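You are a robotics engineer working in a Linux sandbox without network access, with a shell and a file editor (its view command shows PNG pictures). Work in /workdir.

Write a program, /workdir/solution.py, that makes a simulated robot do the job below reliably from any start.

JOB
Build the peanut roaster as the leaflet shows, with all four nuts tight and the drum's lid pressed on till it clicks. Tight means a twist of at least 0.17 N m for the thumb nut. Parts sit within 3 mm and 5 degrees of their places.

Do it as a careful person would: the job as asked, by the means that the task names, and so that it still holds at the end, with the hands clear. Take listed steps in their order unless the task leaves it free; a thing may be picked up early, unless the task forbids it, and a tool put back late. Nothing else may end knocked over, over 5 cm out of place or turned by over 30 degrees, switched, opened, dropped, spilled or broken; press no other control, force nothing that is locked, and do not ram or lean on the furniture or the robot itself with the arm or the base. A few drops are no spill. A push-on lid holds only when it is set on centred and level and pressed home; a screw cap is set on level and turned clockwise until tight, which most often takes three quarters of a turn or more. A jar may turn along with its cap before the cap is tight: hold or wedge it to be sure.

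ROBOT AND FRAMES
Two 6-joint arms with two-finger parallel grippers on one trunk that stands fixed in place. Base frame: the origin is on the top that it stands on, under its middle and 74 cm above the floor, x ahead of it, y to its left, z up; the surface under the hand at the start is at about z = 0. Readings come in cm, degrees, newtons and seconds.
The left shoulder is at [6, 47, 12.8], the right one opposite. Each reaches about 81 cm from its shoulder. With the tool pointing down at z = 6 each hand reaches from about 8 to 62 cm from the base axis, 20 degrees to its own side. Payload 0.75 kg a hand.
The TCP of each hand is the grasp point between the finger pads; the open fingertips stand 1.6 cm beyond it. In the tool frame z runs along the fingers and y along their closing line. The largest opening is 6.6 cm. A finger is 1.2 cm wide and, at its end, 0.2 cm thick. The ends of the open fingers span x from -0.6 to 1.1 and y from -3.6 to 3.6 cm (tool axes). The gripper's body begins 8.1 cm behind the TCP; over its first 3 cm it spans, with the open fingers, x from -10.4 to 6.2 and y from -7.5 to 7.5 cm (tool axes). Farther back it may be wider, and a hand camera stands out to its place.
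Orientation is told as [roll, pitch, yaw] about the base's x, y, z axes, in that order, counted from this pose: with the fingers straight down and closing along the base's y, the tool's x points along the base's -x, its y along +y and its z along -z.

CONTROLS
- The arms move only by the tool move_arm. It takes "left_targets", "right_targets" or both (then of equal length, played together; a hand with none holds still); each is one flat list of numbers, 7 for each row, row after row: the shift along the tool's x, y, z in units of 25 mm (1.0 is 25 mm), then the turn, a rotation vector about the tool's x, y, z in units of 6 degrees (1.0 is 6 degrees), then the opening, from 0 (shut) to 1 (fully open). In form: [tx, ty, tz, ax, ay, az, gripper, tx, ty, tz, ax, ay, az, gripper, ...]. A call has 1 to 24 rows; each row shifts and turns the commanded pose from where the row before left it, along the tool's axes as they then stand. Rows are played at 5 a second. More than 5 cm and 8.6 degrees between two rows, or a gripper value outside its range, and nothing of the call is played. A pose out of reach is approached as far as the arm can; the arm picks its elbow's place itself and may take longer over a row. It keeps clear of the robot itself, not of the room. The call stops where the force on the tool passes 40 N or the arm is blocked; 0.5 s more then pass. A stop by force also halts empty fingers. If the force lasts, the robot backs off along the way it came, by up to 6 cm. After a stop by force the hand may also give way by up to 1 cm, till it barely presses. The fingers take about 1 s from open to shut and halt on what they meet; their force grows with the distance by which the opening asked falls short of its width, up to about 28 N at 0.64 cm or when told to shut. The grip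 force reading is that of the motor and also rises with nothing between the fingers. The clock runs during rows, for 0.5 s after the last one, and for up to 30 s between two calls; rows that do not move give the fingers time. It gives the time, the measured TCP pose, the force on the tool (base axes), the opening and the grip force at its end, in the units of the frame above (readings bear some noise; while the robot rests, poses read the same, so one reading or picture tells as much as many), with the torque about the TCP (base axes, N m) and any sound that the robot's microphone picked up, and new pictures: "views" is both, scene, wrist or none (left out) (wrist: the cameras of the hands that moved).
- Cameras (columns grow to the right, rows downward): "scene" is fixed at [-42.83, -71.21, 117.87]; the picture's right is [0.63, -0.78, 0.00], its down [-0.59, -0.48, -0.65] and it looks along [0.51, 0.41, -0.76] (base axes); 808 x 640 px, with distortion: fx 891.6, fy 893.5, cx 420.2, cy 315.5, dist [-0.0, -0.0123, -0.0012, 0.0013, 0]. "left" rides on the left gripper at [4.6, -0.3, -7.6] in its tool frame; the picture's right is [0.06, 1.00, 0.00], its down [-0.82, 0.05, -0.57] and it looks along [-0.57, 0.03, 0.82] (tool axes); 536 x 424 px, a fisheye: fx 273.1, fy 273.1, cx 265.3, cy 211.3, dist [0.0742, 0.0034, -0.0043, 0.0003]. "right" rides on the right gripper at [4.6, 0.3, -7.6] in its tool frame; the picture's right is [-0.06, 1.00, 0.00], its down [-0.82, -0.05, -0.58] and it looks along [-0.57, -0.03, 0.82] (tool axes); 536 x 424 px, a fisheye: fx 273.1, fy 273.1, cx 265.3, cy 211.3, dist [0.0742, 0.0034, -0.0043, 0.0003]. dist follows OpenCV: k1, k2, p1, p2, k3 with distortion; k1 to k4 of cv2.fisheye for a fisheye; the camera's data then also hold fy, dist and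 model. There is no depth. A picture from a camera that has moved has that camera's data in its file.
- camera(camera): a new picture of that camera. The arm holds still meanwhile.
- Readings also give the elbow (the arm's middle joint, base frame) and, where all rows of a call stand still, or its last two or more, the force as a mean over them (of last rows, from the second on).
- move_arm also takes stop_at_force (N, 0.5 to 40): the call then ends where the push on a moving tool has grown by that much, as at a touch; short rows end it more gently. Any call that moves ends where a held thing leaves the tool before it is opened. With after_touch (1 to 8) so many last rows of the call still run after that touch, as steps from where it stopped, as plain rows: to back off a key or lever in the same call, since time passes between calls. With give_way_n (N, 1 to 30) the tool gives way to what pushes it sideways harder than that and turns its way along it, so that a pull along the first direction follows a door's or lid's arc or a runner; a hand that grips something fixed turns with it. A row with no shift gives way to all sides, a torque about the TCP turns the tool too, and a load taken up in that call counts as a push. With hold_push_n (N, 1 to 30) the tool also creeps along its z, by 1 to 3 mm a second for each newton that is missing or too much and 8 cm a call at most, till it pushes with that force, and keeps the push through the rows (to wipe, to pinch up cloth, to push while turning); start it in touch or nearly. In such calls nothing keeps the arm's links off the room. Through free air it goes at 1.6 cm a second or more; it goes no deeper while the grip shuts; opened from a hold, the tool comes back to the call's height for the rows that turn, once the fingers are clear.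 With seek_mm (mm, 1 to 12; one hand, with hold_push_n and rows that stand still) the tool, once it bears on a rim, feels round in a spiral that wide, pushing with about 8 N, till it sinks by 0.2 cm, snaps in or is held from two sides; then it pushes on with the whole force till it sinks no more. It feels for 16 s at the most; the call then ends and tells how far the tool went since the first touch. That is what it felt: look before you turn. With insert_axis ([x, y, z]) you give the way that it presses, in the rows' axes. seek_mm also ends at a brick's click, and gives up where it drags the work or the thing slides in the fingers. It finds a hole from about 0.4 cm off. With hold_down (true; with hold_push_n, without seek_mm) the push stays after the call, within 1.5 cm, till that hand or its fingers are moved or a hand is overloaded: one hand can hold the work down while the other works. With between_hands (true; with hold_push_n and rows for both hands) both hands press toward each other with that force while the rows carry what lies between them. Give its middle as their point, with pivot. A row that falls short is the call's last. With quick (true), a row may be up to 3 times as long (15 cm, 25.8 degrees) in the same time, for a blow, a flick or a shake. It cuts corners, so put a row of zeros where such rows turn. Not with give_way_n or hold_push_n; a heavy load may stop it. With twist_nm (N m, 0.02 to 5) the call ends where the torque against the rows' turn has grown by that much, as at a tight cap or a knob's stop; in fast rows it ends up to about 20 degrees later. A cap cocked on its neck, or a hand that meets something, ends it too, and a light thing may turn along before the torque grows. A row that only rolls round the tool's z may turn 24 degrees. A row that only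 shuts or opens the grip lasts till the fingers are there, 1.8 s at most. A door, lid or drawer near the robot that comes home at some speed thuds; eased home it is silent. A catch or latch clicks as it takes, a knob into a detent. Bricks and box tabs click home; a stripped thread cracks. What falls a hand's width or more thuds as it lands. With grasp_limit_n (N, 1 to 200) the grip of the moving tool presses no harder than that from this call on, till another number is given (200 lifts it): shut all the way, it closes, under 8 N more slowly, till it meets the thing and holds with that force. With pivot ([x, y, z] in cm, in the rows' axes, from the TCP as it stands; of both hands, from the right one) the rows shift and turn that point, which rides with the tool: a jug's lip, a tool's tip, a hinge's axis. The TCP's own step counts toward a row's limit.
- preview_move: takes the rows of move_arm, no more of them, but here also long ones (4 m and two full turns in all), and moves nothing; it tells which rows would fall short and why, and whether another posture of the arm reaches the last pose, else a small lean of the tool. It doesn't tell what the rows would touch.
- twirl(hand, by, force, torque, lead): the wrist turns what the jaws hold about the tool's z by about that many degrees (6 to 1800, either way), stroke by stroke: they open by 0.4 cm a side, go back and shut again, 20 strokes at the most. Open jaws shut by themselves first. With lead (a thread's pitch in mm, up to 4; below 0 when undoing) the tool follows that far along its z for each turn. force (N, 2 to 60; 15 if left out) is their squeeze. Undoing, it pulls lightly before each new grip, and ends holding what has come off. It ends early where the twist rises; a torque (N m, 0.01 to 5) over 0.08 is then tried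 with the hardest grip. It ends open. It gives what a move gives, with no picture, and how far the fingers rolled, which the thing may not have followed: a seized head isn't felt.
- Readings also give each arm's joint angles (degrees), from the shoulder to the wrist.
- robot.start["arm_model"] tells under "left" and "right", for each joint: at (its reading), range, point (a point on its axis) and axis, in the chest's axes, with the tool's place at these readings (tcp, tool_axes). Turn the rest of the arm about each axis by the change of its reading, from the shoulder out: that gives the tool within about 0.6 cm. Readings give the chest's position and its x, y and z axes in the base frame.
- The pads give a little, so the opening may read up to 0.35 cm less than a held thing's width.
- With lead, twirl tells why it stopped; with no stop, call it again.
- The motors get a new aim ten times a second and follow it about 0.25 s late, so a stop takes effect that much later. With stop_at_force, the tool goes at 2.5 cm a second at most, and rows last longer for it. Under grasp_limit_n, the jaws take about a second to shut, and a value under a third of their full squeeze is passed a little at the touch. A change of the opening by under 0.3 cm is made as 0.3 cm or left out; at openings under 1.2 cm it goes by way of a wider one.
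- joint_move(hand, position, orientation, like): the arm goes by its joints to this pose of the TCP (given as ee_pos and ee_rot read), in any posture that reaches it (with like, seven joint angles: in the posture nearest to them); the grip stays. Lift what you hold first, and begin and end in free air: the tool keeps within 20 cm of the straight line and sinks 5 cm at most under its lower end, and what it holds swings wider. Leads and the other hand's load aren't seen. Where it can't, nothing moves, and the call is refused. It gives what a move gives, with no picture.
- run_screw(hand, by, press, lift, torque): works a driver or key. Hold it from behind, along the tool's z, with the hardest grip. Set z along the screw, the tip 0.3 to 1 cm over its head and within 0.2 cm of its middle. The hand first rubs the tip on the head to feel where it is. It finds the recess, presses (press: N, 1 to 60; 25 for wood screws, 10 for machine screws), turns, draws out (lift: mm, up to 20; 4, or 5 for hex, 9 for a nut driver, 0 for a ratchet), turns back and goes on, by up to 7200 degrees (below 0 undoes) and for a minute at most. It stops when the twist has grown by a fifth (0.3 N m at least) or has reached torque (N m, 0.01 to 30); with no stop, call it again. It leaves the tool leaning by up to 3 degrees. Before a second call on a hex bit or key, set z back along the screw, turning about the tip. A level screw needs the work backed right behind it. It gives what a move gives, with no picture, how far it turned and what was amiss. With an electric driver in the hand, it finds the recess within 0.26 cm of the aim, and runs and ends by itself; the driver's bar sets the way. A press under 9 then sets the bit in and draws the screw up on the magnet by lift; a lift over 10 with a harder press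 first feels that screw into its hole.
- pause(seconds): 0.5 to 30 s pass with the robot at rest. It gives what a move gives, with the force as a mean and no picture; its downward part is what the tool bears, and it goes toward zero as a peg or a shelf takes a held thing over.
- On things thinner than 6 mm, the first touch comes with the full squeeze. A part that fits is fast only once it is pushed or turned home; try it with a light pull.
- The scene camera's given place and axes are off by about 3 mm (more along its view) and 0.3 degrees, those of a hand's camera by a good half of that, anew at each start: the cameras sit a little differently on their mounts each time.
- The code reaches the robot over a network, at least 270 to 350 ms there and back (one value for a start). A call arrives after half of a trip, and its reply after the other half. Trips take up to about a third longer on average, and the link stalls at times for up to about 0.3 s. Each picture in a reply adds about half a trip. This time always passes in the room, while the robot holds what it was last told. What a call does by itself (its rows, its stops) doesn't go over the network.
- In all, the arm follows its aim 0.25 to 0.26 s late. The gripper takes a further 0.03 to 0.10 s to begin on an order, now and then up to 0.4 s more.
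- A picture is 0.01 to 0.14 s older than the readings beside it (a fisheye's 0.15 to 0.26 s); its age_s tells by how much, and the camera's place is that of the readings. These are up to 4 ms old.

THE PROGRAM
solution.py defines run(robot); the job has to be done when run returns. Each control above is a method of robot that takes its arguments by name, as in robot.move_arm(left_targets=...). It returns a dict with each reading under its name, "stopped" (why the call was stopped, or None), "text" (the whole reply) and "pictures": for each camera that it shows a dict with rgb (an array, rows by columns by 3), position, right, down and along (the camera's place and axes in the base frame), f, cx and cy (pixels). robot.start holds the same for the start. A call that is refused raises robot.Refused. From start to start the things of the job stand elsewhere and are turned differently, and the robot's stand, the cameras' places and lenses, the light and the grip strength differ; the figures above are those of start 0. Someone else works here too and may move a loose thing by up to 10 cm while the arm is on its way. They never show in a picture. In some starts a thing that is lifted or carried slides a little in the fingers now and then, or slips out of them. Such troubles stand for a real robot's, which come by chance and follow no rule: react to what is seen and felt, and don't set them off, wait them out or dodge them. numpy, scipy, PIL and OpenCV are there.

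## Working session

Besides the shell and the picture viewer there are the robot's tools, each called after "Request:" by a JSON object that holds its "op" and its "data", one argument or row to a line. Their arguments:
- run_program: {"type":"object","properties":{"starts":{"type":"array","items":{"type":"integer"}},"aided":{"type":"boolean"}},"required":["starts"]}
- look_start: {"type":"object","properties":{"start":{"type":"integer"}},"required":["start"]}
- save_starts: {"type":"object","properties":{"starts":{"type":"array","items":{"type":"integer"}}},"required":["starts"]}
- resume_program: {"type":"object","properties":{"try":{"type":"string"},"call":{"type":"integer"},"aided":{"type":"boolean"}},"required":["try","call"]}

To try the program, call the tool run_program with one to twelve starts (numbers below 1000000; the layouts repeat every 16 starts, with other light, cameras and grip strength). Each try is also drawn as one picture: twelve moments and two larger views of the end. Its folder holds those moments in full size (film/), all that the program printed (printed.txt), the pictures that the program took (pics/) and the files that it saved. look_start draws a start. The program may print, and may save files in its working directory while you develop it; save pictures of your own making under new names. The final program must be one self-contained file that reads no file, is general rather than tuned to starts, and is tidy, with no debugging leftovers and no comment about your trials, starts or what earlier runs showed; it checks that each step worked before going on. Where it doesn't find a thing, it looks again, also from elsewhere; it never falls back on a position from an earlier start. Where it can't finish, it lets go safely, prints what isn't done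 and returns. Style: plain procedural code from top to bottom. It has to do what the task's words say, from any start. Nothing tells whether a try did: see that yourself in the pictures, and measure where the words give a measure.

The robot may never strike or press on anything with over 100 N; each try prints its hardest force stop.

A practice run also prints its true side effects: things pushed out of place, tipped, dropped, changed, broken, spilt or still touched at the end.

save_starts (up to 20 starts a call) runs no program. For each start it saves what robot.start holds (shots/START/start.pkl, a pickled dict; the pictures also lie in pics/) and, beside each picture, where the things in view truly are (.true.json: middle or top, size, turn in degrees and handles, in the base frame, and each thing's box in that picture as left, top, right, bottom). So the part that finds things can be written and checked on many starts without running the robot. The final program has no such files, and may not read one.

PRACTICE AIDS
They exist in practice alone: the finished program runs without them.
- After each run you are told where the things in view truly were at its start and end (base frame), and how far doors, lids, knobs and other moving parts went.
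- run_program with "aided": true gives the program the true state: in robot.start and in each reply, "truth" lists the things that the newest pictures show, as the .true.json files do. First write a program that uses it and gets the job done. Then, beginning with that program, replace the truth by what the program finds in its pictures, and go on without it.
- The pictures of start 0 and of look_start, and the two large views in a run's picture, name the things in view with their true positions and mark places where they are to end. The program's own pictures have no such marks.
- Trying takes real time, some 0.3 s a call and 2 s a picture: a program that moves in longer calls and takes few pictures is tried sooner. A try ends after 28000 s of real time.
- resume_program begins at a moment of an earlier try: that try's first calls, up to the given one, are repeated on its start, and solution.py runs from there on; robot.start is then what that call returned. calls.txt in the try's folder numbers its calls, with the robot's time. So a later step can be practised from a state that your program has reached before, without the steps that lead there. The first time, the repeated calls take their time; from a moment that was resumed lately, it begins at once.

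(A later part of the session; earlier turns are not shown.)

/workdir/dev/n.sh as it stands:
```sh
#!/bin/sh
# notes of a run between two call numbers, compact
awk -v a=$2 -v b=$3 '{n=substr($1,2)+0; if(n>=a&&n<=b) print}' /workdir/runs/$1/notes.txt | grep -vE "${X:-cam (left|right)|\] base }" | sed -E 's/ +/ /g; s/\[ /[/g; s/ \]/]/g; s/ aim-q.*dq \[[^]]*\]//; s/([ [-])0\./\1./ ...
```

View /workdir/viz/a.png

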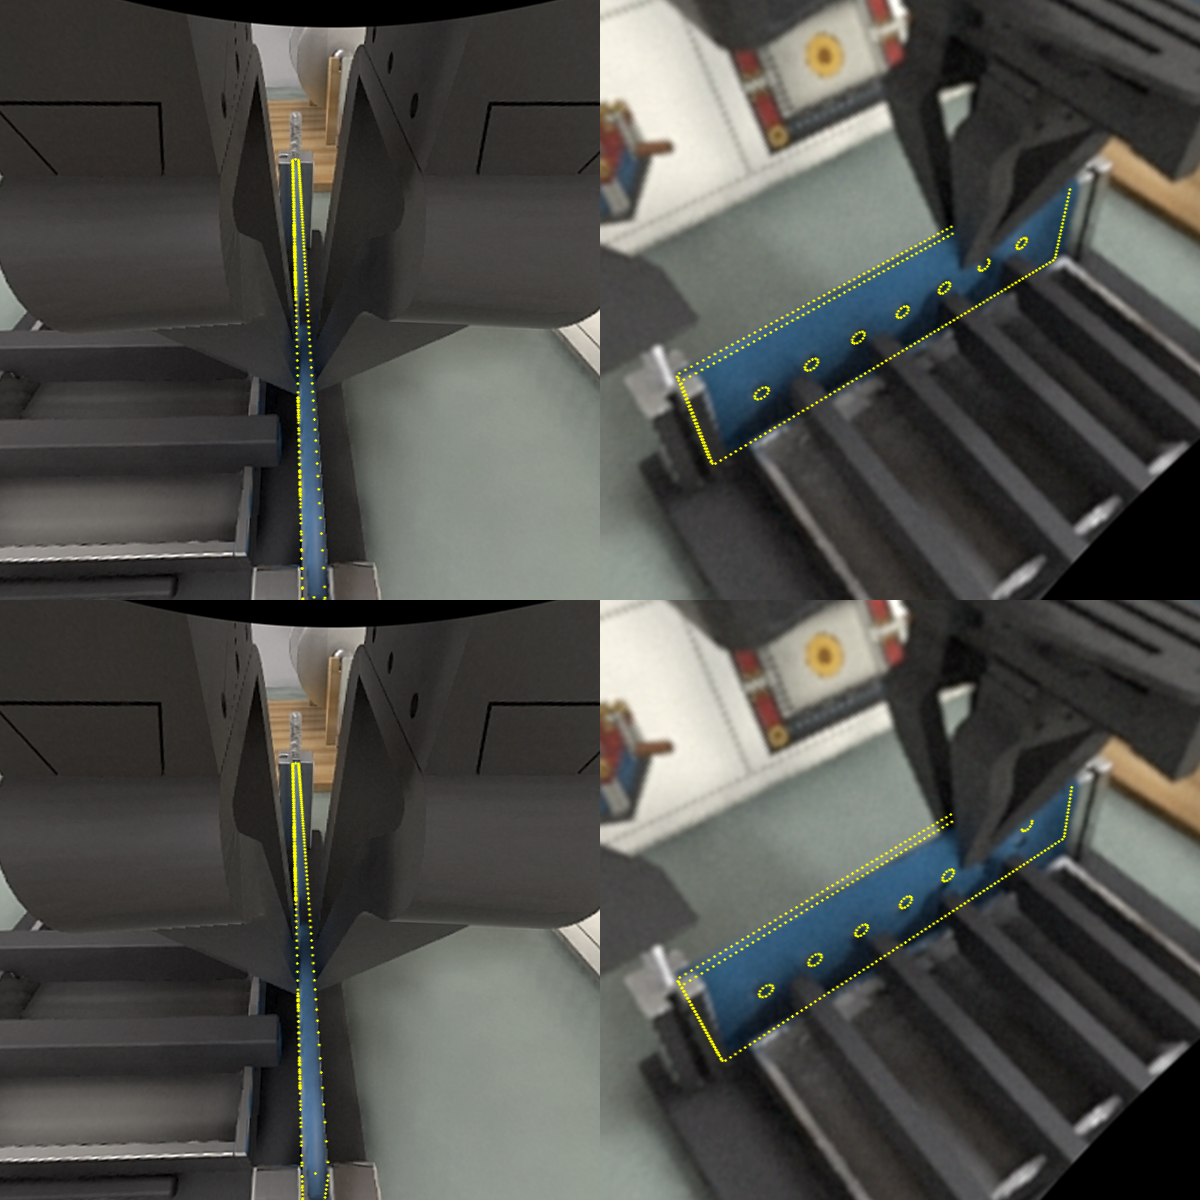

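```bash
cd /workdir && sed -n '/^def best_fit/,/^def /p' src/*.py | head -20; X='cam (left|right)|\] base |slide|home|\] q ' dev/n.sh 020_start12 252 432 | head -70
```

```text
def best_fit(views, shape, frames, doubt, blockers=(), **options):
    return max((fit_shape(views, shape, frame, doubt, blockers, **options) for frame in frames), key=lambda fit: fit["score"])


def calibrate_mount(hand, views):
[257 469s] held long .60 1734 grip change [-.06 .08 -.14 -.69 -.57 .36] [.59]
[257 469s] off [.08 .03 8.32 .8 -.52 -.45]
[258 474s] near [.01 .61 5.97 -.18 .04 .41] [.09 -.43 1.14 .21 -.76 -.03]
[264 481s] held long .59 1575 grip change [.04 .02 -.07 -1.28 -1.68 -.07] []
[264 481s] off [-.01 -.08 4.86 -1.08 .02 -.09]
[264 481s] ENDS [4.86 4.86]
[267 488s] TROUBLE the long did not go in
[273 498s] held long .67 1737 grip change [-.01 .03 .07 1.51 -2.92 .3] [.68]
[273 498s] off [.31 -.11 8.42 -1.46 -2.68 -.5]
[276 501s] held long .64 1686 grip change [-.03 .05 .11 -.36 -.19 -.25] []
[276 501s] off [.01 .03 8.7 .04 -.43 .36]
[277 506s] near [-.02 .45 5.41 .38 .18 -.27] [.3 -2.38 1.41 -.05 -.9 .2]
[282 512s] held long .59 1774 grip change [-. .03 -.19 -. -3.71 .31] []
[282 512s] off [.24 .14 5.03 -1.26 -2.39 .91]
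[282 512s] ENDS [5.37 4.68]
[287 520s] held long .64 1799 grip change [.01 -.01 -.03 .51 -4.09 -.11] []
[287 520s] off [.2 .09 4.62 -2.3 -5.11 .51]
[287 520s] ENDS [5.36 3.88]
[288 524s] TROUBLE the long did not go in
[293 528s] held long .65 1747 grip change [-.04 .02 .01 .25 1.61 .04] [.66]
[293 528s] off [.22 .01 8.52 -.41 1.25 .14]
[294 533s] near [-.16 .56 5.54 .28 .5 -.02] [-.05 -3.02 2.13 .34 -1.33 .27]
[308 559s] TROUBLE the long did not go in
[311 566s] held long .79 1124 grip change [-.03 -.1 .39 .49 .46 -.31] [.77]
[321 580s] FOUND long .87 [16.27 -2.28 -.09] tilt .40 true [-.4 . -.1] tilt 0
[321 580s] PICK long right [40.55 -20.95 1.07] 1.30 final w .30
[324 590s] look long merit 1.06 .71 moved [-.08 .07 -.03 -1.14 -.42 -.05]
[327 595s] look long merit .88 .64 moved [.03 -.01 -.01 .29 .12 .01]
[327 595s] reach long [.01 .05 -.06 .08 -.24 -.08] [.3, .2, 1.8]
[328 597s] shut long .23 29.70
[334 607s] held long .60 1629 grip change [.01 -.07 -.08 -.5 -.2 .31] [.6]
[334 607s] off [-.04 -.03 8.31 .56 -.35 .28]
[335 613s] near [.05 .57 5.65 .05 .01 -.05] [.09 -.33 .7 .32 -.41 -.17]
[340 618s] held long .56 1498 grip change [-.02 .03 .05 -.78 -1.77 -.64] []
[340 618s] off [.24 .1 4.97 -1.37 -1.09 1.42]
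[340 618s] ENDS [5.12 4.81]
[345 625s] held long .62 1530 grip change [.03 .03 -.15 1.41 -.26 .19] []
[345 625s] off [-.14 .04 4.92 -2.56 -.35 .32]
[345 625s] ENDS [4.97 4.87]
[351 633s] held long .55 1093 grip change [-.05 .1 -.8 .34 6.36 .1] []
[351 633s] off [-.58 .01 .67 -.48 6.03 -.06]
[352 637s] TROUBLE the long did not go in
[357 641s] held long .61 1665 grip change [.02 -.21 1.05 .56 -4.98 .17] [.64]
[357 641s] off [.7 -.18 7.88 -.82 -5.53 -.41]
[357 641s] TROUBLE the long has slid in the fingers
[362 647s] held long .60 1687 grip change [-.02 .05 -.15 -.84 .43 .36] [.61]
[362 647s] off [-.14 -.01 8.34 .77 .57 -.3]
[363 652s] near [-.01 .51 5.9 -.07 .13 .1] [.11 -.1 .39 .5 -.39 -.22]
[368 658s] held long .53 1539 grip change [.02 .02 -.06 -.15 -.73 -.16] []
[368 658s] off [.24 .12 5.05 -1.72 .24 .65]
[368 658s] ENDS [5.01 5.08]
[373 666s] held long .57 1555 grip change [-.03 .04 -.08 .2 -3.23 -.63] []
[373 666s] off [-.09 -.14 4.85 -1.5 -1.94 -.93]
[373 666s] ENDS [5.13 4.56]
[378 673s] held long .60 1524 grip change [-.08 -.01 .01 .23 -.44 .41] []
[378 673s] off [-.03 .01 4.5 -.86 -2.18 .25]
[378 673s] ENDS [4.82 4.18]
[385 682s] held long .60 1177 grip change [.01 .06 -.67 .01 4.71 -.1] []
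[385 682s] off [-.37 -.02 .57 -.27 4.52 .13]
[386 686s] TROUBLE the long did not go in
[391 690s] held long .59 1684 grip change [.04 -.16 .73 -.89 -4.34 .46] [.59]
[391 690s] off [.44 -.06 8.16 .73 -4.88 -.1]
[394 694s] held long .61 1692 grip change [-.04 .06 .07 .09 -.08 -.24] []
[394 694s] off [.05 -.05 8.25 -.27 .06 .19]
[395 700s] near [-.04 .42 5.88 .2 .05 -.4] [.13 -.16 .59 .39 -.59 -.44]
[400 705s] held long .59 1555 grip change [. .01 .09 -.5 -.39 .04] []
[400 705s] off [-.05 -.07 4.31 -.59 1.03 .19]
[400 705s] ENDS [4.16 4.46]
[405 712s] held long .58 1198 grip change [-.23 .11 -.99 1.24 4.72 -.24] []
[405 712s] off [-.28 -.04 .71 -1. 4.93 .02]
```

```bash
cd /workdir && X='cam (left|right)|\] base |home|\] q ' dev/n.sh 020_start2 215 290 | head -70
```

```text
[215 368s] look short merit .96 .74 moved [.29 . .24 -.28 -.01 .12]
[215 368s] reach short [.39 -.04 .16 -.1 .27 -.04] [-1.6, 5.2, -.7]
[218 372s] look short merit 1.18 .82 moved [-.07 .07 . 1.08 -.62 -.1]
[218 372s] reach short [-.05 .1 -.14 1.33 .92 .06] [-1.2, 3.7, -.1]
[219 374s] shut short .22 22.20
[227 391s] held short .62 1231 grip change [.6 .03 -.48 .13 .26 .11] [.63]
[227 391s] off [-.44 -.04 9.18 -.44 .13 -.01]
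[228 395s] near [.01 .48 5.8 -.15 -.38 .07] [.14 .71 -.01 .14 .23 .4]
[229 396s] slide None 4.75 -> [-.07 .62 5.2 .45 .19 -.04] F [-3.3, 2.3, 3.2] ([6.2, 11.3], 1, 1.0)
[230 398s] slide [. .25 .] 4.75 -> [.06 .21 5.17 -.62 .12 .35] F [-1.8, 1.8, 1.3] ([6.1, 11.3], 0, 1.0)
[231 400s] slide [. -.25 .] 4.75 -> [.03 -.12 5.07 -1.53 .22 -.1] F [-3.6, 4.6, 1.5] ([6.1, 11.2], 1, 1.0)
[232 401s] slide [.1 -.25 .] 4.71 -> [.13 -.15 5.05 -1.73 .23 .05] F [-1.8, 3.3, 1.8] ([6.1, 11.2], 1, 1.0)
[233 403s] slide [.1 .25 .] 4.71 -> [-.14 .22 5.07 -.43 .4 -.1] F [-1.6, 1.5, .3] ([6.1, 11.2], 0, 1.0)
[234 404s] slide [-.1 .25 .] 4.67 -> [-.16 .22 5.08 -.43 .4 -.1] F [-2.6, 2.7, -.1] ([6.1, 11.2], 1, 1.0)
[235 406s] slide [-.1 -.25 .] 4.67 -> [.11 -.15 5.03 -1.72 .43 .25] F [-.8, 3.7, 3.6] ([6.0, 11.1], 0, 1.0)
[236 407s] slide [.03 -.25 .] 4.63 -> [.11 -.18 5.02 -1.82 .43 .17] F [.5, 3.1, 8.0] ([6.0, 11.1], 0, 1.0)
[238 407s] held short .67 1219 grip change [.04 -. -.06 -1.5 -.32 -.62] []
[238 407s] off [.14 -.07 5.08 -.21 .12 .19]
[238 407s] ENDS [5.07 5.09]
[239 410s] slide [.12 .1 -1.07] 4.78 -> [.1 .09 5.08 -.2 .25 -1.14] F [-1.3, 2.2, .3] ([6.0, 11.1], 1, .0)
[240 412s] slide [.12 -.1 1.07] 4.78 -> [.09 -.02 5.03 .03 .44 .73] F [-2.5, 5.2, 1.1] ([6.0, 11.1], 1, 1.0)
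[241 415s] slide [.12 .1 -1.07] 4.78 -> [.09 .07 5. -.17 .26 -.83] F [-.8, 1.9, 2.6] ([6.0, 11.1], 1, .0)
[243 415s] held short .58 1228 grip change [.01 .01 .01 .39 .22 -.93] []
[243 415s] off [.07 .04 5.01 -.3 .5 .25]
[243 415s] ENDS [4.96 5.06]
[244 418s] slide [.12 .1 -1.07] 4.71 -> [.08 .11 5.05 -.46 .46 -.72] F [-.7, 2.2, .8] ([6.0, 11.1], 1, .0)
[245 420s] slide [.12 -.1 1.07] 4.71 -> [.1 -.07 5.05 -.22 .56 1.43] F [-1.7, 3.9, 4.1] ([6.0, 11.1], 0, 1.0)
[246 423s] slide [.12 .1 -1.07] 4.71 -> [.08 .1 5.01 -.47 .46 -.82] F [.4, -.6, 3.9] ([5.9, 11.1], 1, .0)
[248 423s] held short .55 1247 grip change [. .01 .02 .31 -.16 -.8] []
[248 423s] off [.07 .08 4.99 -.55 .32 -.01]
[248 423s] ENDS [4.96 5.02]
[249 426s] slide [.12 .1 -1.07] 4.69 -> [.08 .06 4.97 -.7 .2 -.67] F [-2.0, 3.7, 5.9] ([5.9, 11.1], 1, .0)
[250 428s] slide [.12 -.1 1.07] 4.69 -> [.06 -.02 4.98 -.15 .19 1.51] F [-2.4, 4.7, 5.5] ([5.9, 11.1], 0, 1.0)
[251 431s] slide [.12 .1 -1.07] 4.69 -> [.06 .05 4.94 -.51 -.1 -.7] F [-5.6, 5.5, 3.7] ([5.8, 11.1], 1, .0)
[253 431s] held short .64 909 grip change [-.01 -.03 -.03 -.16 -.73 .01] []
[253 431s] off [.1 .03 4.94 -.39 -.84 -.7]
[253 431s] ENDS [5.02 4.86]
[254 435s] slide [-.12 .1 1.07] 4.64 -> [-.07 .03 5.03 .07 -.18 .97] F [1.4, .1, .5] ([5.9, 11.1], 1, .0)
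[255 438s] slide [-.12 -.1 -1.07] 4.64 -> [.12 .02 5.03 -.96 -.31 -.46] F [-1.8, 5.5, 3.8] ([5.9, 11.1], 1, .0)
[256 440s] slide [-.12 .1 1.07] 4.64 -> [-.19 .14 5.11 .01 .63 1.35] F [-.6, 3.1, -.8] ([6.0, 11.2], 1, 1.0)
[257 442s] TROUBLE the short did not go in
[262 446s] held short .54 1285 grip change [-.06 .03 .04 -.47 .13 .28] [.54]
[262 446s] off [.02 -.1 8.74 -.18 -.3 -.2]
[263 451s] near [.01 .54 6.02 -.16 -.28 .08] [.08 .87 .11 .18 -.25 .49]
[264 452s] slide None 4.75 -> [-.03 .62 5.29 .36 .07 -.09] F [-1.5, 1.1, 1.2] ([6.2, 11.4], 1, -1.0)
[265 454s] slide [. .25 .] 4.75 -> [-.05 .14 5.26 -.82 .23 -.16] F [-.3, -.3, 1.0] ([6.2, 11.3], 2, -1.0)
[266 456s] slide [. -.25 .] 4.75 -> [-.04 -.21 5.21 -1.59 .19 .17] F [-1.9, 2.0, -.7] ([6.2, 11.3], 3, -1.0)
[267 457s] slide [.1 -.25 .] 4.71 -> [.07 -.29 5.16 -1.95 -.11 -.53] F [.8, -.1, 5.3] ([6.1, 11.3], 3, -2.0)
[268 459s] slide [.1 .25 .] 4.71 -> [-.07 .26 5.2 -.19 .22 .37] F [-.9, -.4, .7] ([6.1, 11.3], 2, .0)
[269 460s] slide [-.1 .25 .] 4.67 -> [-.15 .21 5.22 -.37 .34 .42] F [-.3, .1, .4] ([6.2, 11.3], 2, .0)
[270 462s] slide [-.1 -.25 .] 4.67 -> [.1 -.04 5.12 -1.18 .27 .46] F [-1.2, 1.8, .3] ([6.1, 11.2], 3, .0)
[271 463s] slide [.03 -.25 .] 4.63 -> [.16 -.09 5.11 -1.38 .18 .52] F [-2.3, 5.8, 3.0] ([6.0, 11.2], 2, .0)
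[273 463s] held short .63 1231 grip change [.06 -.01 -.02 .26 -.43 .33] []
[273 463s] off [.16 -.1 5.12 -1.73 -.24 .12]
[273 463s] ENDS [5.15 5.1]
[274 467s] slide [-.12 .1 1.07] 4.82 -> [-.2 -.12 5.26 -1.52 .79 1.13] F [-.2, 1.0, .2] ([6.2, 11.4], 3, 1.0)
[275 469s] slide [-.12 -.1 -1.07] 4.82 -> [.01 .08 5.14 -1.82 .1 -1.29] F [-.3, 3.1, 2.0] ([6.1, 11.2], 3, -1.0)
[276 472s] slide [-.12 .1 1.07] 4.82 -> [-.17 .13 5.16 -.75 .35 .93] F [.4, 1.5, -1.6] ([6.1, 11.2], 2, 1.0)
[278 472s] held short .52 1222 grip change [-.02 -.02 .04 -.05 .38 -.21] []
[278 472s] off [-.2 .11 5.14 -.63 .73 1.12]
[278 472s] ENDS [5.07 5.21]
[279 476s] slide [.12 .1 -1.07] 4.84 -> [.12 .01 5.04 -1.59 -. -.71] F [-1.3, 2.5, 2.2] ([5.9, 11.2], 2, .0)
[280 478s] slide [.12 -.1 1.07] 4.84 -> [.11 -.08 5.04 -1.18 .05 .9] F [-1.2, 3.2, 3.9] ([5.9, 11.2], 2, .0)
[281 480s] slide [.12 .1 -1.07] 4.84 -> [.11 .03 5.04 -1.6 .09 -.91] F [2.5, -1.7, 2.9] ([5.9, 11.2], 3, .0)
[283 480s] held short .53 1213 grip change [-. .04 -.01 .45 -.49 -.55] []
[283 480s] off [.16 .03 5.03 -1.9 -.37 -.18]
[283 480s] ENDS [5.07 5.]
[284 484s] slide [-.12 .1 1.07] 4.73 -> [-.18 .23 5.13 -1.03 .74 1.46] F [-.2, 2.7, -1.6] ([6.1, 11.2], 2, .0)
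[285 487s] slide [-.12 -.1 -1.07] 4.73 -> [. .05 5.06 -2.48 .44 -.74] F [-2.0, 5.7, 2.5] ([6.0, 11.2], 3, -1.0)
[286 490s] slide [-.12 .1 1.07] 4.73 -> [-.06 -.04 5.11 -2.15 .78 1.08] F [.9, -.5, .0] ([6.1, 11.2], 3, .0)
```

```bash
cd /workdir && awk '{n=substr($1,2)+0; if(n>=252&&n<=308) print}' runs/020_start12/notes.txt | grep -E '\] q |near|slide|home' | sed -E 's/ +/ /g; s/\[ /[/g; s/ \]/]/g; s/([ [-])0\./\1./g; s/ dq \[[^]]*\]//' | cut -c1-170 | head -36
```

```text
[255 469s] q [49.72 35.71 54.39 6.96 82.12 -38.22]
[258 474s] near [.01 .61 5.97 -.18 .04 .41] [.09 -.43 1.14 .21 -.76 -.03]
[259 476s] slide None 4.75 -> [.05 .57 5.19 .2 .56 .37] F [-3.6, -7.0, 5.8] aim-q [.1 -.08 1.43 .21 -.72 -.05] ([6.2, 11.3], 0, 88.0)
[260 478s] slide [. .25 .] 4.75 -> [.05 .53 5.19 -.11 .65 .23] F [-4.0, -2.6, 11.7] aim-q [-.02 .16 1.33 -.53 -.58 .43] ([6.2, 11.3], 0, 88.0)
[261 480s] slide [. -.25 .] 4.75 -> [.1 .22 5.16 -1.72 1. .29] F [-2.6, -1.2, 10.2] aim-q [-.48 .22 1.1 -.5 -.76 .23] ([6.2, 11.3], 1, 88.0)
[262 481s] slide [.1 -.25 .] 4.71 -> [-.12 -.19 4.64 -2.35 1.69 -.28] F [-3.5, -1.7, 2.3] aim-q [-.45 -.29 .94 -.41 -.96 -.07] ([5.6, 11.0], 2, 87.0)
[265 485s] home [-.16 -.07 4.09 -.25 -.26 -.05] [-1.0, -3.8, 13.0] ([4.5, 11.0], 5, 87.0)
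[266 486s] home [-.11 -.11 4.08 -.64 -.78 -.09] [-4.6, -7.1, 17.5] ([4.5, 11.0], 5, 87.0)
[271 498s] q [50.96 36.67 52.61 3.72 83.63 -37.03]
[274 501s] q [50.97 39.29 46.83 3.27 89.45 -37.43]
[277 506s] near [-.02 .45 5.41 .38 .18 -.27] [.3 -2.38 1.41 -.05 -.9 .2]
[278 509s] slide None 4.75 -> [.01 .44 5.07 .16 .47 -.29] F [-5.2, -7.1, 8.2] aim-q [.13 .02 1.32 .3 -.63 .01] ([6.2, 11.3], 0, 87.0)
[279 510s] slide [. .25 .] 4.75 -> [.04 .39 5.05 -.04 .67 -.11] F [.2, 2.2, 11.2] aim-q [.04 -.25 1.68 -.36 -.8 -.5] ([6.2, 11.3], 0, 87.0)
[280 512s] slide [. -.25 .] 4.75 -> [-.02 .09 4.5 -1.33 1.32 .93] F [-2.2, -.9, 4.1] aim-q [-.26 -.35 1.21 -.24 -.79 .11] ([5.5, 11.3], 3, 88.0)
[283 516s] slide [-.12 .1 .69] 4.73 -> [-.01 .27 4.67 -1.3 -1.3 1.11] F [.0, .6, -.4] aim-q [-.51 -.42 1.22 -.12 .38 .46] ([5.0, 11.3], 4, 89.0)
[284 518s] slide [-.12 -.1 -.69] 4.73 -> [.01 .04 4.42 -1.79 -1.2 -.39] F [-1.0, 2.0, .2] aim-q [-.59 -.56 .99 -.35 -.4 .69] ([4.7, 11.3], 6, 87.0)
[285 520s] slide [-.12 .1 .69] 4.73 -> [.01 .13 4.38 -1.86 -1.01 .41] F [-.2, 3.3, -1.5] aim-q [-.7 -.73 1.01 -.36 .56 -.28] ([4.7, 11.3], 6, 88.0)
[291 528s] q [52.73 50.75 26.29 -1.13 105.13 -36.44]
[294 533s] near [-.16 .56 5.54 .28 .5 -.02] [-.05 -3.02 2.13 .34 -1.33 .27]
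[295 538s] slide None 4.75 -> [-.22 .45 5.22 .56 .7 -.33] F [-3.2, -4.2, 12.4] aim-q [.13 -.09 2.47 .21 -1.5 .14] ([6.1, 11.3], 1, 87.0)
[296 539s] slide [. .25 .] 4.75 -> [-.23 .45 5.21 .17 .79 -.01] F [2.2, 3.5, 16.4] aim-q [-.03 .34 2.01 .01 -.63 -.45] ([6.1, 11.3], 1, 87.0)
[297 541s] slide [. -.25 .] 4.75 -> [-.27 .43 5.17 -.45 1.27 .21] F [-8.8, -8.8, 13.4] aim-q [-.33 .06 1.99 -.29 -2.03 -.5] ([6.1, 11.3], 1, 87.0)
[298 543s] slide [.1 -.25 .] 4.71 -> [-.27 .34 5.15 -1.18 1.55 -.06] F [-11.4, -10.9, 15.2] aim-q [-.58 .22 1.73 -.4 -2.8 .03] ([6.1, 11.3], 1, 87.0)
[299 544s] slide [.1 .25 .] 4.71 -> [-.26 .32 5.17 -1.18 1.45 -.16] F [-9.0, -9.6, 17.3] aim-q [-.55 .1 1.71 .49 -2.27 -.04] ([6.1, 11.3], 2, 87.0)
[300 546s] slide [-.1 .25 .] 4.67 -> [-.25 .34 5.17 -.97 1.35 -.17] F [-6.2, -5.4, 15.4] aim-q [-.47 .08 1.79 .32 -1.97 -.52] ([6.1, 11.3], 1, 87.0)
[301 547s] slide [-.1 -.25 .] 4.67 -> [-.26 .3 5.13 -1.69 1.83 .17] F [-10.5, -7.9, 18.6] aim-q [-.8 .08 1.81 -.51 -2.54 -.65] ([6.1, 11.3], 1, 87.0)
[302 549s] slide [.03 -.25 .] 4.63 -> [-.28 .24 5.13 -2.41 2.11 .01] F [-13.4, -12.0, 14.7] aim-q [-1.08 .32 1.46 -.46 -2.46 -.2] ([6.1, 11.3], 1, 87.0)
[303 550s] slide [.03 .25 .] 4.63 -> [-.23 .25 5.14 -2.1 1.72 -.11] F [-6.8, -4.9, 15.9] aim-q [-.91 .23 1.28 .27 -1.85 -.12] ([6.2, 11.3], 1, 87.0)
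[304 552s] slide [.2 .25 .] 4.59 -> [-.21 .27 5.14 -1.79 1.53 -.12] F [-14.7, -17.4, 10.3] aim-q [-.77 .15 1.35 .45 -2.38 -.73] ([6.2, 11.3], 1, 87.0)
[305 554s] slide [.2 -.25 .] 4.59 -> [-.2 .25 5.14 -1.99 1.62 -.01] F [-11.9, -11.5, 16.6] aim-q [-.86 .17 1.4 -.73 -2.96 -.77] ([6.2, 11.3], 1, 87.0)
[306 556s] slide [-.2 -.25 .] 4.55 -> [-.22 .23 5.11 -2.61 2.09 .32] F [-15.8, -14.1, 11.2] aim-q [-1.16 .18 1.42 -.94 -2.16 -.71] ([6.2, 11.3], 1, 87.0)
[307 557s] slide [-.2 .25 .] 4.55 -> [-.18 .21 5.13 -2.51 1.81 -.18] F [-7.0, -4.6, 16.7] aim-q [-1.07 .3 1.23 .28 -1.93 -.08] ([6.2, 11.3], 0, 87.0)
```

```bash
cd /workdir && cat src/h_plan.py
```

```text
# ---------------------------------------------------------------- room and routes

PARK = np.array([10.0, -15, 105, 0, 90, 0])


def other_hand(hand):
    return HANDS[1 - HANDS.index(hand)]


def body_of(thing):
    return body(SHAPES[thing["kind"]], thing["pose"])


def middle_of(thing):
    return apply(thing["pose"], SHAPES[thing["kind"]]["middle"])


def known_but(*things):
    return [thing for thing in WORLD["things"] if not thing.get("lost") and not any(thing is other for other in things)]


def arm_bodies(hand, q):
    """The arm at these joint readings, with what it holds."""
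    arm = ARMS[hand]
    tool = true_tool(arm["errors"], hand, q)
    bodies = hand_bodies(tool, max(arm["opening"], arm["held"]["width"] if arm["held"] else 0)) + link_bodies(hand, q)
    return bodies + ([body(SHAPES[arm["held"]["part"]["kind"]], tool @ arm["held"]["grip"])] if arm["held"] else [])


def surroundings(*leave_out):
    """Everything but the arms, what they hold and the things to leave out."""
    leave_out += tuple(arm["held"]["part"] for arm in ARMS.values() if arm["held"])
    fixed = [(TABLE, np.eye(4)), (BACK_WALL, np.eye(4)), (POLE, np.eye(4)), (WALL, shift(y=WORLD["wall"]))]
    fixed += [(ARM_FOOT, shift(*SHOULDERS[hand][:2])) for hand in HANDS]
    return [body(*item) for item in fixed] + [body_of(thing) for thing in known_but(*leave_out)]


def obstacles_for(hand):
    return surroundings() + arm_bodies(other_hand(hand), read_joints(other_hand(hand)))


def strain(hand, tools):
    """How awkward these tool poses are for the arm; endless where it cannot take them."""
    q, lean = joints_to(hand, tools), np.arccos(np.clip(-tools[..., 2, 2], -1, 1))
    near_limits = np.exp((JOINT_LOW - q) / 7) + np.exp((q - JOINT_HIGH) / 7)
    cost = lean ** 2 + near_limits @ [1, 1, 2, 1, 2, 1] + (q[..., 3] / 120) ** 2 + (q[..., 5] / 300) ** 2
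    return np.where(within_reach(hand, q), cost + np.exp(-np.abs(wall_room(hand, q))), np.inf)


def lifted(hand, q, height):
    """Joint readings that have the tool so much higher, nearer to the shoulder or farther from it where that is needed."""
    tool = true_tool(ARMS[hand]["errors"], hand, q)
    inward = unit((SHOULDERS[hand] - tool[:3, 3]) * [1, 1, 0])
    pulls = sorted(np.arange(-np.ceil(1.5 * height), 1.5 * height), key=abs)
    higher = joints_to(hand, np.array([shift(*(height * UP + pull * inward)) @ tool for pull in pulls]))
    return next(iter(higher[within_reach(hand, higher) & (np.abs(higher - q).max(axis=1) < 70)]), q)


def is_clear(hand, corners, obstacles, margin, end_margins):
    """Whether the way through the corners keeps its distance, which may be less near its ends."""
    steps = [corners[0]] + short_rows(hand, corners[0], corners[1:], stride=max(1.5, margin), turn=8)
    rooms = wall_room(hand, np.array(steps))
    if rooms.min() < min(rooms[0], 0.1) - 0.1:
        return False
    places = np.array([tool_at(hand, q)[:3, 3] for q in steps])
    gone = np.r_[0, np.cumsum(norm(np.diff(places, axis=0), axis=1))]
    needs = np.minimum(margin, np.minimum(0.6 * end_margins[0] + 0.15 * gone, 0.6 * end_margins[1] + 0.15 * (gone[-1] - gone)))
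    order = np.argsort(np.arange(len(steps)) % 4, kind="stable")
    return all(clearance(arm_bodies(hand, steps[i]), obstacles, needs[i]) >= needs[i] for i in order)


def route(hand, goal):
    """Corners of a free way for the arm to the joint readings goal; after a bump it keeps farther off."""
    start, obstacles, bumps = read_joints(hand), obstacles_for(hand), WORLD["bumps"]
    leaving, arriving = (clearance(arm_bodies(hand, q), obstacles, 3) for q in (start, goal))
    chance = np.random.default_rng(bumps)
    for margin in (3.0 + min(bumps, 4), 1.5, 0.8) if arriving > 0 else ():
        ways = [[]] + [[lifted(hand, start, a), lifted(hand, goal, b)] for a, b in ((4, 4), (8, 8), (4, 12), (12, 4), (14, 14), (22, 22))]
        for _ in range(12 if margin > 1 else 90):
            ends = [lifted(hand, q, chance.uniform(3, 14)) if chance.random() < 0.7 else drawn_back(hand, q, chance.uniform(3, 10)) for q in (start, goal)]
            middle = (start + goal + PARK * SIGNS[hand] * 2) / 4 + chance.normal(size=6) * [15, 12, 12, 20, 20, 20]
            middles = [middle] if chance.random() < 0.5 else [np.r_[middle[:3], end[3], middle[4], end[5]] for end in ends]
            ways.append([ends[0], *np.clip(middles, JOINT_LOW + 3, JOINT_HIGH - 3), ends[1]])
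        for way in ways:
            if is_clear(hand, [start] + way + [goal], obstacles, margin, (leaving if leaving > 0 else 2 * leaving - 0.3, arriving)):
                return way + [goal]
    raise Trouble("no free way for the %s arm" % hand)


def drawn_back(hand, q, distance):
    """Joint readings that have the tool drawn back along its fingers, where the arm can do that."""
    back = joints_to(hand, true_tool(ARMS[hand]["errors"], hand, q) @ shift(z=-distance))
    return back if within_reach(hand, back) and np.abs(back - q).max() < 70 else q


# ---------------------------------------------------------------- grasps

LIFT = 5.0
ENTRY = {"pan": 0.3, "bar": 0.6, "long": 5.2, "short": 5.2, "bridge": 2.0, "nut": 0.6, "bearing": 2.25, "drum": 1.6, "lid": 0.75}


def pinches(points, closing, width, depths, cost=0.0, tilts=range(-180, 180, 15), final=True, middle=0.35):
    """Grasps that close along one direction at these points of a part, with the tips so deep beyond them.

    Only with a final one is the part set into its seat.
    """
    closing, found = np.array(closing, float), []
    down = -UP if closing[2] == 0 else np.array([0.0, 1.0, 0.0])
    for point in points:
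        for way in (closing, -closing):
            upright = pose(point, np.c_[np.cross(way, down), way, down])
            found += [{"frame": upright @ spin(y=tilt) @ shift(-middle, 0, depth - 1.5), "width": width, "final": final, "shallow": depths[0] < 0.25,
                       "cost": cost + 0.03 * point[0] ** 2 + 1.5 * (depths[0] - depth) + 0.5 * np.radians(tilt if final else 0) ** 2}
                      for tilt in tilts for depth in depths]
    return found


def all_grasps():
    x_axis, y_axis, z_axis = np.eye(3)
    around = [spin(z=yaw)[:3, 0] for yaw in range(0, 180, 15)]
    leaning, along = range(-60, 61, 10), (0, -1.8, 1.8, -3.4, 3.4)
    grasps = {
        "bar": pinches([(x, 0, 1.2) for x in along], y_axis, 0.8, (0.7, 0.35, -0.05))
        + pinches([(x, 0, 1.0) for x in along], z_axis, 2.0, (0.2, 0), final=False)
        + pinches([(x, 0, 1.21) for x in (-4.45, 4.45)], z_axis, 1.58, (0.2, 0), final=False),
        "pan": pinches([(x, y, 1.3) for x in (0, -3.2, 3.2) for y in (-4.25, 4.25)], y_axis, 0.3, (0.65,), tilts=leaning)
        + pinches([(x, 0, 1.3) for x in (-7.1, 7.1)], x_axis, 0.3, (0.65,), tilts=leaning),
        "bridge": pinches([(0, 0, 2.9)], y_axis, 1.36, (1.0,)) + pinches([(0, 0, 4.4)], x_axis, 4.14, (0.9, 0.4), 0.2)
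        + pinches([(x, 0, 0.38) for x in (-3.6, 3.6)], y_axis, 2.0, (0.22,), 1.0, final=False)
        + pinches([(x, 0, 0.38) for x in (-3.6, 3.6)], z_axis, 0.75, (0.6,), 1.0, final=False),
        "bearing": pinches([(0, 0, 0.65)], y_axis, 2.2, (0.4,), tilts=range(-120, 121, 15))
        + pinches([(0, 0, 1.6)], x_axis, 2.2, (0.8, 0.3), 1.0, final=False)
        + pinches([(-1.1, 0, 1.8), (1.1, 0, 1.8)], y_axis, 2.2, (0.5,), 1.0, final=False),
        "nut": [grasp for way in around for grasp in pinches([(0, 0, 1.0)], way, 2.4, (0.45,), tilts=[0], middle=0.3)
                + pinches([(0, 0, 0.95)], way, 2.4, (0.4,), 12, (-20, -10, 10, 20))
                + pinches([(0, 0, 0.95)], way, 2.4, (0.4,), 0.2, [tilt for tilt in range(-180, 180, 10) if tilt], False)],
        "lid": [grasp for way in around for grasp in pinches([(0, 0, 1.95)], way, 1.4, (0.6,), tilts=leaning)
                + pinches([(0, 0, 0.6)], way, 4.62, (0.3,), 1.0, range(-180, 180, 15), False)],
        "drum": [grasp for way in around for grasp in pinches([(0, 0, 5.15)], way, 4.06, (0.7, 0.3), abs(way[1]), range(-90, 91, 10))]}
    for kind, places, end in (("long", along, 7.2), ("short", (0, -1.5, 1.5, -3, 3), 4.3)):
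        grasps[kind] = (pinches([(x, 0, 4.0) for x in places], y_axis, 0.3, (1.1,))
                        + pinches([(x, 0, 1.1) for x in places[::2] + places[3:4]], y_axis, 0.3, (1.1,), 0.3, range(-180, 180, 30), False)
                        + pinches([(x, 0, z) for x in (-end, end) for z in (1.1, 4.0)], y_axis, 0.3, (1.1,), 0.3, range(-180, 180, 30), False)
                        + pinches([(x, 0, 2.55) for x in places + (-0.8 * end, 0.8 * end)], z_axis, 5.1, (0.03,), 0, (-180, -165, -15, 0, 15, 165), False))
    return {kind: [grasp for grasp in choices if fits_round(kind, grasp["frame"], grasp["width"] + 1.4)] for kind, choices in grasps.items()}


def fits_round(kind, tool, opening):
    """Whether the open hand, at this pose in a part's frame, is clear of the part."""
    return clearance(hand_bodies(tool, min(opening, OPEN)), [body(SHAPES[kind], np.eye(4))], 0.06) > 0.05


GRASPS = all_grasps()


def grasp_costs(hand, frame, grasps):
    """What it costs the hand to hold a part at this pose by each of the grasps, and to lift it."""
    low = frame @ np.array([grasp["frame"] for grasp in grasps])
    high = shift(z=LIFT) @ low
    smooth = np.abs(joints_to(hand, high) - joints_to(hand, low)).max(axis=1) < 30
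    return np.where(smooth & (low[:, 2, 2] < -0.15), (strain(hand, low) + strain(hand, high)) / 2, np.inf)


def grasp_room(hand, kind, frame, grasp, obstacles, spare_widths):
    """The cost of the hand's nearness to other things in this grasp, the best opening of its fingers and their way out."""
    tool, best = frame @ grasp["frame"], (np.inf, None, None)
    links = link_bodies(hand, joints_to(hand, tool))
    for spare in spare_widths:
        opening, touch = min(grasp["width"] + spare, OPEN), 0
        least = clearance(hand_bodies(tool, opening), obstacles, 0.3)
        if least <= 0.06:
            least, touch = clearance(hand_bodies(shift(z=0.25) @ tool, opening), obstacles, 0.3), 2
        if least <= 0.06 or not fits_round(kind, grasp["frame"], opening):
            continue
        above = min(clearance(hand_bodies(shift(z=rise) @ tool, opening) + links, obstacles, 1.0) for rise in (0.8, 2.5, LIFT))
        for way, bother in ((UP, 0), (-tool[:3, 2], 0.3)) if above > 0.1 else ():
            tools = np.array([shift(*distance * way) @ tool for distance in (0.8, 1.6, 3, 4.5)])
            if all(fits_round(kind, each, opening) for each in inv(frame) @ tools) and (way is UP or np.isfinite(strain(hand, tools)).all() and
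                                                                                        all(clearance(hand_bodies(each, opening), obstacles, 0.1) >= 0.1 for each in tools)):
                best = min(best, (touch + bother + 0.03 / least + 0.4 / above + 0.8 / spare - 0.9, opening, way), key=lambda option: option[0])
                break
        if best[0] < 0.3:
            break
    return best


def cheapest(costs, extra_cost, best=np.inf, slack=0.05):
    """About the least sum, if under best, of a known cost and an extra one that is dear to work out, and its place in costs."""
    where = None
    for flat in np.argsort(costs, axis=None):
        at = np.unravel_index(flat, costs.shape)
        if costs[at] >= best - slack:
            break
        total = costs[at] + extra_cost(*at)
        if total < best:
            best, where = total, at
    return best, where


def remembered(function):
    known = {}
    return lambda *key: known[key] if key in known else known.setdefault(key, function(*key))


def picks_of(part, frame):
    """For each hand, the grasps by which it might take the part at this pose (None: by which it holds it), their costs and a check of their room."""
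    kind, obstacles = part["kind"], surroundings(part)

    def picks(hand):
        if frame is None:
            held = ARMS[hand]["held"]
            return [dict(held, frame=inv(held["grip"]))], np.zeros(1), lambda number: (0.0, None, None)
        grasps = GRASPS[kind]
        costs = grasp_costs(hand, frame, grasps) + [grasp["cost"] for grasp in grasps]
        return grasps, costs, remembered(lambda number: grasp_room(hand, kind, frame, grasps[number], obstacles, (2.2, 1.4, 0.8, 0.45)))

    return {hand: picks(hand) for hand in HANDS if frame is not None or ARMS[hand]["held"]}


def places_of(hand, part, grasps, targets, final):
    """The costs of setting the part down at each target by each grasp, and a check of their room."""
    obstacles = surroundings(part)
    costs = np.array([grasp_costs(hand, target, grasps) for target in targets])
    if final:
        tools = shift(z=ENTRY[part["kind"]]) @ np.array(targets)[:, None] @ np.array([grasp["frame"] for grasp in grasps])
        elbows = np.array([joints_to(hand, row)[:, 2] for row in tools])
        rolls = np.array([[angle_between(target[:3, 2], UP)] for target in targets])
        costs = 2 * costs + np.exp((52 - elbows) / 14) + 20 * (1 + tools[..., 2, 2]) ** 2 + 0.05 * rolls + 2 * (rolls > 5)
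        costs += np.where([grasp["final"] for grasp in grasps], 0, np.inf)
    return costs, remembered(lambda t, g: grasp_room(hand, part["kind"], targets[t], grasps[g], obstacles, (1.4, 0.8)))


def plan_direct(part, picks, targets, final):
    """The best way for one hand to take the part, by one of the picks, to one of the targets."""
    best = {"cost": np.inf}
    for hand, (grasps, pick_costs, pick_room) in picks.items():
        if np.isfinite(pick_costs).any():
            own_turns = [spin(z=-heading(grasp["frame"][:3, 1]) * (part["kind"] in ROUND)) for grasp in grasps]
            costs, place_room = places_of(hand, part, [dict(grasp, frame=turn @ grasp["frame"]) for grasp, turn in zip(grasps, own_turns)], targets, final)
            cost, at = cheapest(costs + pick_costs, lambda t, g: pick_room(g)[0] + (place_room(t, g)[0] if pick_room(g)[0] < np.inf else 0), best["cost"], 0.15)
            if at:
                best = {"cost": cost, "hand": hand, "grasp": grasps[at[1]], "opening": pick_room(at[1])[1], "way in": pick_room(at[1])[2],
                        "target": targets[at[0]] @ own_turns[at[1]], "number": at[0], "release": place_room(*at)[1], "way out": place_room(*at)[2], "final": final}
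    return best


def free_spots(part, count):
    """Places on the bare table, within reach of both arms, where there is room for the part and the fingers."""
    obstacles, radius = surroundings(part)[1:], SHAPES[part["kind"]]["radius"]
    probe = make_shape([lathe([(radius, 0.2), (radius, 3)], sides=12)], spacing=1)
    worth = {}
    for place in FLOOR[20:100:3, 96:178:3].reshape(-1, 3):
        reach = max(norm((place - SHOULDERS[hand])[:2]) for hand in HANDS)
        room = clearance([body(probe, pose(place))], obstacles, 4.5)
        if room > 1 - 0.4 * max(radius - 3, 0):
            worth[tuple(place)] = room - 0.4 * max(reach - 52, 0) - 0.3 * max(15 - place[0], 0) - 0.02 * reach
    found = []
    for place in sorted(worth, key=worth.get, reverse=True):
        if len(found) < count and all(norm(np.subtract(place, other)) > 4 for other in found):
            found.append(place)
    return found


def stops_at(part, place, rest):
    """The poses, turned all round, in which the part has room to lie so at this place."""
    stops, obstacles = [resting(part["kind"], spin(z=yaw) @ rest, place, 0) for yaw in range(0, 360, 30)], surroundings(part)[1:]
    return [stop for stop in stops if clearance([body(SHAPES[part["kind"]], stop)], obstacles, 0.6) >= 0.6]


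# How a part may be set down for a while, the better ways first; from the first so many it falls upright.
STOPOVERS = {"nut": (3, [spin(x=tilt) for tilt in (0, 20, -20, 42, -42, 90, -90, 180)]),
             "lid": (5, [spin(x=tilt) for tilt in (0, 25, -25, 50, -50, 135, -135)]),
             "bridge": (3, [spin(x=tilt) for tilt in (0, 12, -12, 86, -86)]), "pan": (1, [np.eye(4)]),
             "bearing": (3, [spin(x=tilt) for tilt in (0, 15, -15, 90, -90)] + [spin(y=90), spin(y=-90), spin(x=180)])}


def plan_stopover(part, picks, targets):
    """The best way to set the part down where it can be taken to its targets, or else where it lies more as it should."""
    kind, best, places = part["kind"], {"cost": np.inf}, free_spots(part, 3)
    upright, rests = STOPOVERS[kind]
    better = [stop for place in places[:1] for rest in rests[:upright] for stop in stops_at(part, place, rest)]
    for number, rest in enumerate(rests):
        for place in places:
            stops = stops_at(part, place, rest)
            for _ in range(min(len(stops), 1 if number < upright and kind in ROUND else 4)):
                plan = plan_direct(part, picks, stops, False)
                if plan["cost"] >= best["cost"]:
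                    break
                stop = stops.pop(plan["number"])
                settled = resting(kind, spin(z=heading(stop[:3, 0])), place, 0) if number < upright else stop
                next_picks = picks_of(part, settled)
                onward = plan_direct(part, next_picks, targets, True)["cost"]
                if onward > 12 and number >= upright and better:
                    onward = min(onward, 12 + plan_direct(part, next_picks, better, False)["cost"])
                plan["cost"] += min(onward, 40 + number) + 0.5 * (number > 0)
                best = min(best, plan, key=lambda plan: plan["cost"])
                if onward < 16:
                    break
        if best["cost"] < 24:
            break
    return best


MEETINGS = np.array([pose(place, turn) for place in ((17, 0, 16), (22, 0, 24), (30, 0, 26)) for turn in Rotation.random(1500, random_state=0).as_matrix()])


def plan_meeting(kind, giver, given, taken):
    """The best pose in the air for a part that the giver holds by one grasp and the other hand is to take by another."""
    taker, obstacles = other_hand(giver), surroundings()
    hands = hand_bodies(given["frame"], given["width"] + 1.5)
    room = min(clearance(hand_bodies(taken["frame"] @ shift(z=-back), min(taken["width"] + spare, OPEN)), hands, 1.5)
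               for back, spare in ((0, 0), (0, 2), (2.5, 2), (5, OPEN)))
    if room < 0.5:
        return np.inf, None
    frames = MEETINGS @ shift(*-SHAPES[kind]["middle"])
    tools = {giver: frames @ given["frame"], taker: frames @ taken["frame"]}
    costs = sum(strain(hand, tools[hand] @ shift(z=-back)) for hand in HANDS for back in (0, 6)) / 4 + 0.06 * (MEETINGS[:, 2, 3] - 16)

    def crowding(number):
        arms = [hand_bodies(tools[hand][number], 2) + link_bodies(hand, joints_to(hand, tools[hand][number])) for hand in HANDS]
        around = arms[0] + arms[1] + [body(SHAPES[kind], frames[number])] + [each for hand in HANDS for each in hand_bodies(tools[hand][number] @ shift(z=-6), OPEN)]
        free = min(clearance(around, obstacles, 2), clearance(arms[0][2:], arms[1][3:], 2), clearance(arms[0][3:], arms[1], 2))
        return 0 if free >= 2 else np.inf

    cost, at = cheapest(costs, crowding, 4.5)
    return (cost + 2 / room, frames[at]) if at else (np.inf, None)


def plan_handover(part, picks, targets):
    """The best way to pass the part through the air to the hand that sets it down, or failing that just to the other hand."""
    kind, best = part["kind"], {"cost": np.inf}
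    for giver, (grasps, pick_costs, pick_room) in picks.items():
        choices = GRASPS[kind]
        costs, place_room = places_of(other_hand(giver), part, choices, targets, True)
        take_costs = np.minimum(costs.min(axis=0), [30 if grasp["final"] else 40 for grasp in choices]) + [grasp["cost"] for grasp in choices]
        apart = np.array([not grasp["shallow"] for grasp in choices])
        for back, least in ((-1, min(3, SHAPES[kind]["radius"] - 2.5)), (10, 14)):
            given, taken = ([apply(grasp["frame"], [0, 0, -back]) for grasp in each] for each in (grasps, choices))
            apart = apart & (norm(np.array(given)[:, None] - taken, axis=2) > least)
        meeting = remembered(lambda g, t: plan_meeting(kind, giver, grasps[g], choices[t]))

        def extra_cost(g, t):
            cost = pick_room(g)[0]
            cost += place_room(costs[:, t].argmin(), t)[0] if cost < np.inf and costs[:, t].min() < 30 else 0
            return cost + meeting(g, t)[0] - 1.5 if cost < np.inf else cost

        cost, at = cheapest(np.where(apart, pick_costs[:, None] + take_costs, np.inf), extra_cost, best["cost"], 1.0)
        if at:
            best = {"cost": cost, "hand": giver, "grasp": grasps[at[0]], "opening": pick_room(at[0])[1], "way in": pick_room(at[0])[2],
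                    "meeting": meeting(*at)[1], "taken": choices[at[1]]}
    return best


def holder_of(part):
    return next((hand for hand in HANDS if ARMS[hand]["held"] and ARMS[hand]["held"]["part"] is part), None)


def plan_for(part, targets, detours=True):
    """The next leg of the part's way to one of the targets."""
    kind, holder = part["kind"], holder_of(part)
    picks = picks_of(part, None if holder else part["pose"])
    plan = plan_direct(part, picks, targets, True)
    plan["cost"] += 5 * ARMS[holder]["held"]["failures"] if holder else 0
    planners = [plan_stopover] if kind in STOPOVERS else [] if kind == "drum" else [plan_handover]
    for planner in planners if detours and plan["cost"] > 12 else ():
        detour = planner(part, picks, targets)
        plan = min(plan, dict(detour, cost=detour["cost"] + 6), key=lambda plan: plan["cost"])
    return plan


def loose_parts(kind):
    return [thing for thing in known_but() if thing["kind"] == kind and "seat" not in thing]


def easiest(kind, targets):
    """The loose part of this kind that is best taken next, and the plan for it."""
    best, chosen = {"cost": np.inf}, None
    for detours in (False, True):
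        for part in sorted(loose_parts(kind), key=lambda part: norm(part["pose"][:3, 3] - targets[0][:3, 3])):
            plan = plan_for(part, targets, detours)
            plan["cost"] += 4 * part.get("misses", 0)
            if plan["cost"] < best["cost"]:
                best, chosen = plan, part
            if best["cost"] < 12:
                return chosen, best
    return chosen, best


def pick_cost(part, frame):
    """About the least that it costs to take the part at this pose."""
    best = np.inf
    for _, costs, room in picks_of(part, frame).values():
        best = cheapest(costs, lambda number: room(number)[0], best, 1.0)[0]
    return best


def plan_drag(part):
    """The hand, the tool pose at which its shut fingers press on a part that cannot be taken, and the shift that frees it best."""
    shape, obstacles, middle = SHAPES[part["kind"]], surroundings(part), middle_of(part)
    steps = np.arange(-4, 4.1, 0.4)
    columns = middle + np.stack(np.meshgrid(steps, steps, np.arange(5, -3, -0.1), indexing="ij"), axis=-1).reshape(-1, 80, 3)
    inside = (depth_outside(shape, apply(inv(part["pose"]), columns.reshape(-1, 3))) < 0).reshape(-1, 80)
    tops = sorted((column[hits.argmax()] for column, hits in zip(columns, inside) if hits.any()), key=lambda top: norm((top - middle)[:2]))
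    stuck = min(clearance([body(shape, shift(z=0.25) @ part["pose"])], obstacles, 0.05), 0.05)
    shifts = [spin(z=way)[:3, 0] * distance for distance in (2.5, 5) for way in range(0, 360, 30)]
    shifts = [each for each in shifts if all(clearance([body(shape, shift(*(share * each + 0.25 * UP)) @ part["pose"])], obstacles, 0.05) >= stuck - 0.03
                                             for share in (0.25, 0.5, 0.75, 1))]
    shifts.sort(key=lambda each: min(pick_cost(part, shift(*each) @ part["pose"]), 20) + 0.3 * norm((middle + each - [16, 0, 0])[:2]))
    for each in shifts:
        for top in tops[:120:3]:
            for hand in HANDS:
                turns = [spin(*lean * np.cross(unit((top - SHOULDERS[hand]) * [1, 1, 0]), UP)) @ spin(z=yaw) for lean in (0, 25) for yaw in range(0, 360, 30)]
                tools = np.array([shift(*top) @ turn @ pose(turn=DOWN) @ shift(-0.4, 0, -1.5) for turn in turns])
                costs = sum(strain(hand, shift(*aside) @ tools) for aside in (0 * UP, LIFT * UP, each))

                def crowding(number):
                    hands = [hand_bodies(shift(*(share * each + 0.4 * UP)) @ tools[number], 0) for share in (0, 0.5, 1)]
                    free = min(clearance(hands[0], [body_of(part)], 0.1), *(clearance(bodies, obstacles, 0.1) for bodies in hands))
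                    return 0 if free >= 0.1 else np.inf

                _, at = cheapest(costs, crowding)
                if at:
                    return hand, tools[at], each
    raise Trouble("the %s lies where it cannot be taken" % part["kind"])


def seats_in_order():
    """For each step of the leaflet, the kind of part and its pose on the base."""
    ends, posts = (POST_X, -POST_X), [(x, y) for x in (POST_X, -POST_X) for y in (POST_Y, -POST_Y)]
    return ([("pan", shift(z=1))] + [("bar", shift(x, 0, 1.98) @ spin(z=90)) for x in (4.8, 1.6, -1.6, -4.8)]
            + [("long", shift(0, y, 1)) for y in (POST_Y, -POST_Y)] + [("short", shift(x, 0, 1) @ spin(z=90)) for x in ends[::-1]]
            + [("bridge", shift(x, 0, 6.2) @ spin(z=90)) for x in ends[::-1]] + [("nut", shift(x, y, 7.6)) for x, y in posts]
            + [("bearing", shift(x, 0, 9.97) @ spin(z=90)) for x in ends] + [("drum", shift(z=11.3)), ("lid", shift(z=16.45))])


def targets_for(kind, seat):
    """The poses in which a part of this kind may be set into the seat; the drum may be rolled upright afterwards."""
    if kind == "drum":
        return [seat @ spin(x=roll) for roll in sorted(range(-60, 61, 15), key=abs)]
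    return [seat @ spin(z=yaw) for yaw in range(0, 360, 15 if kind in ROUND else 180)]
```

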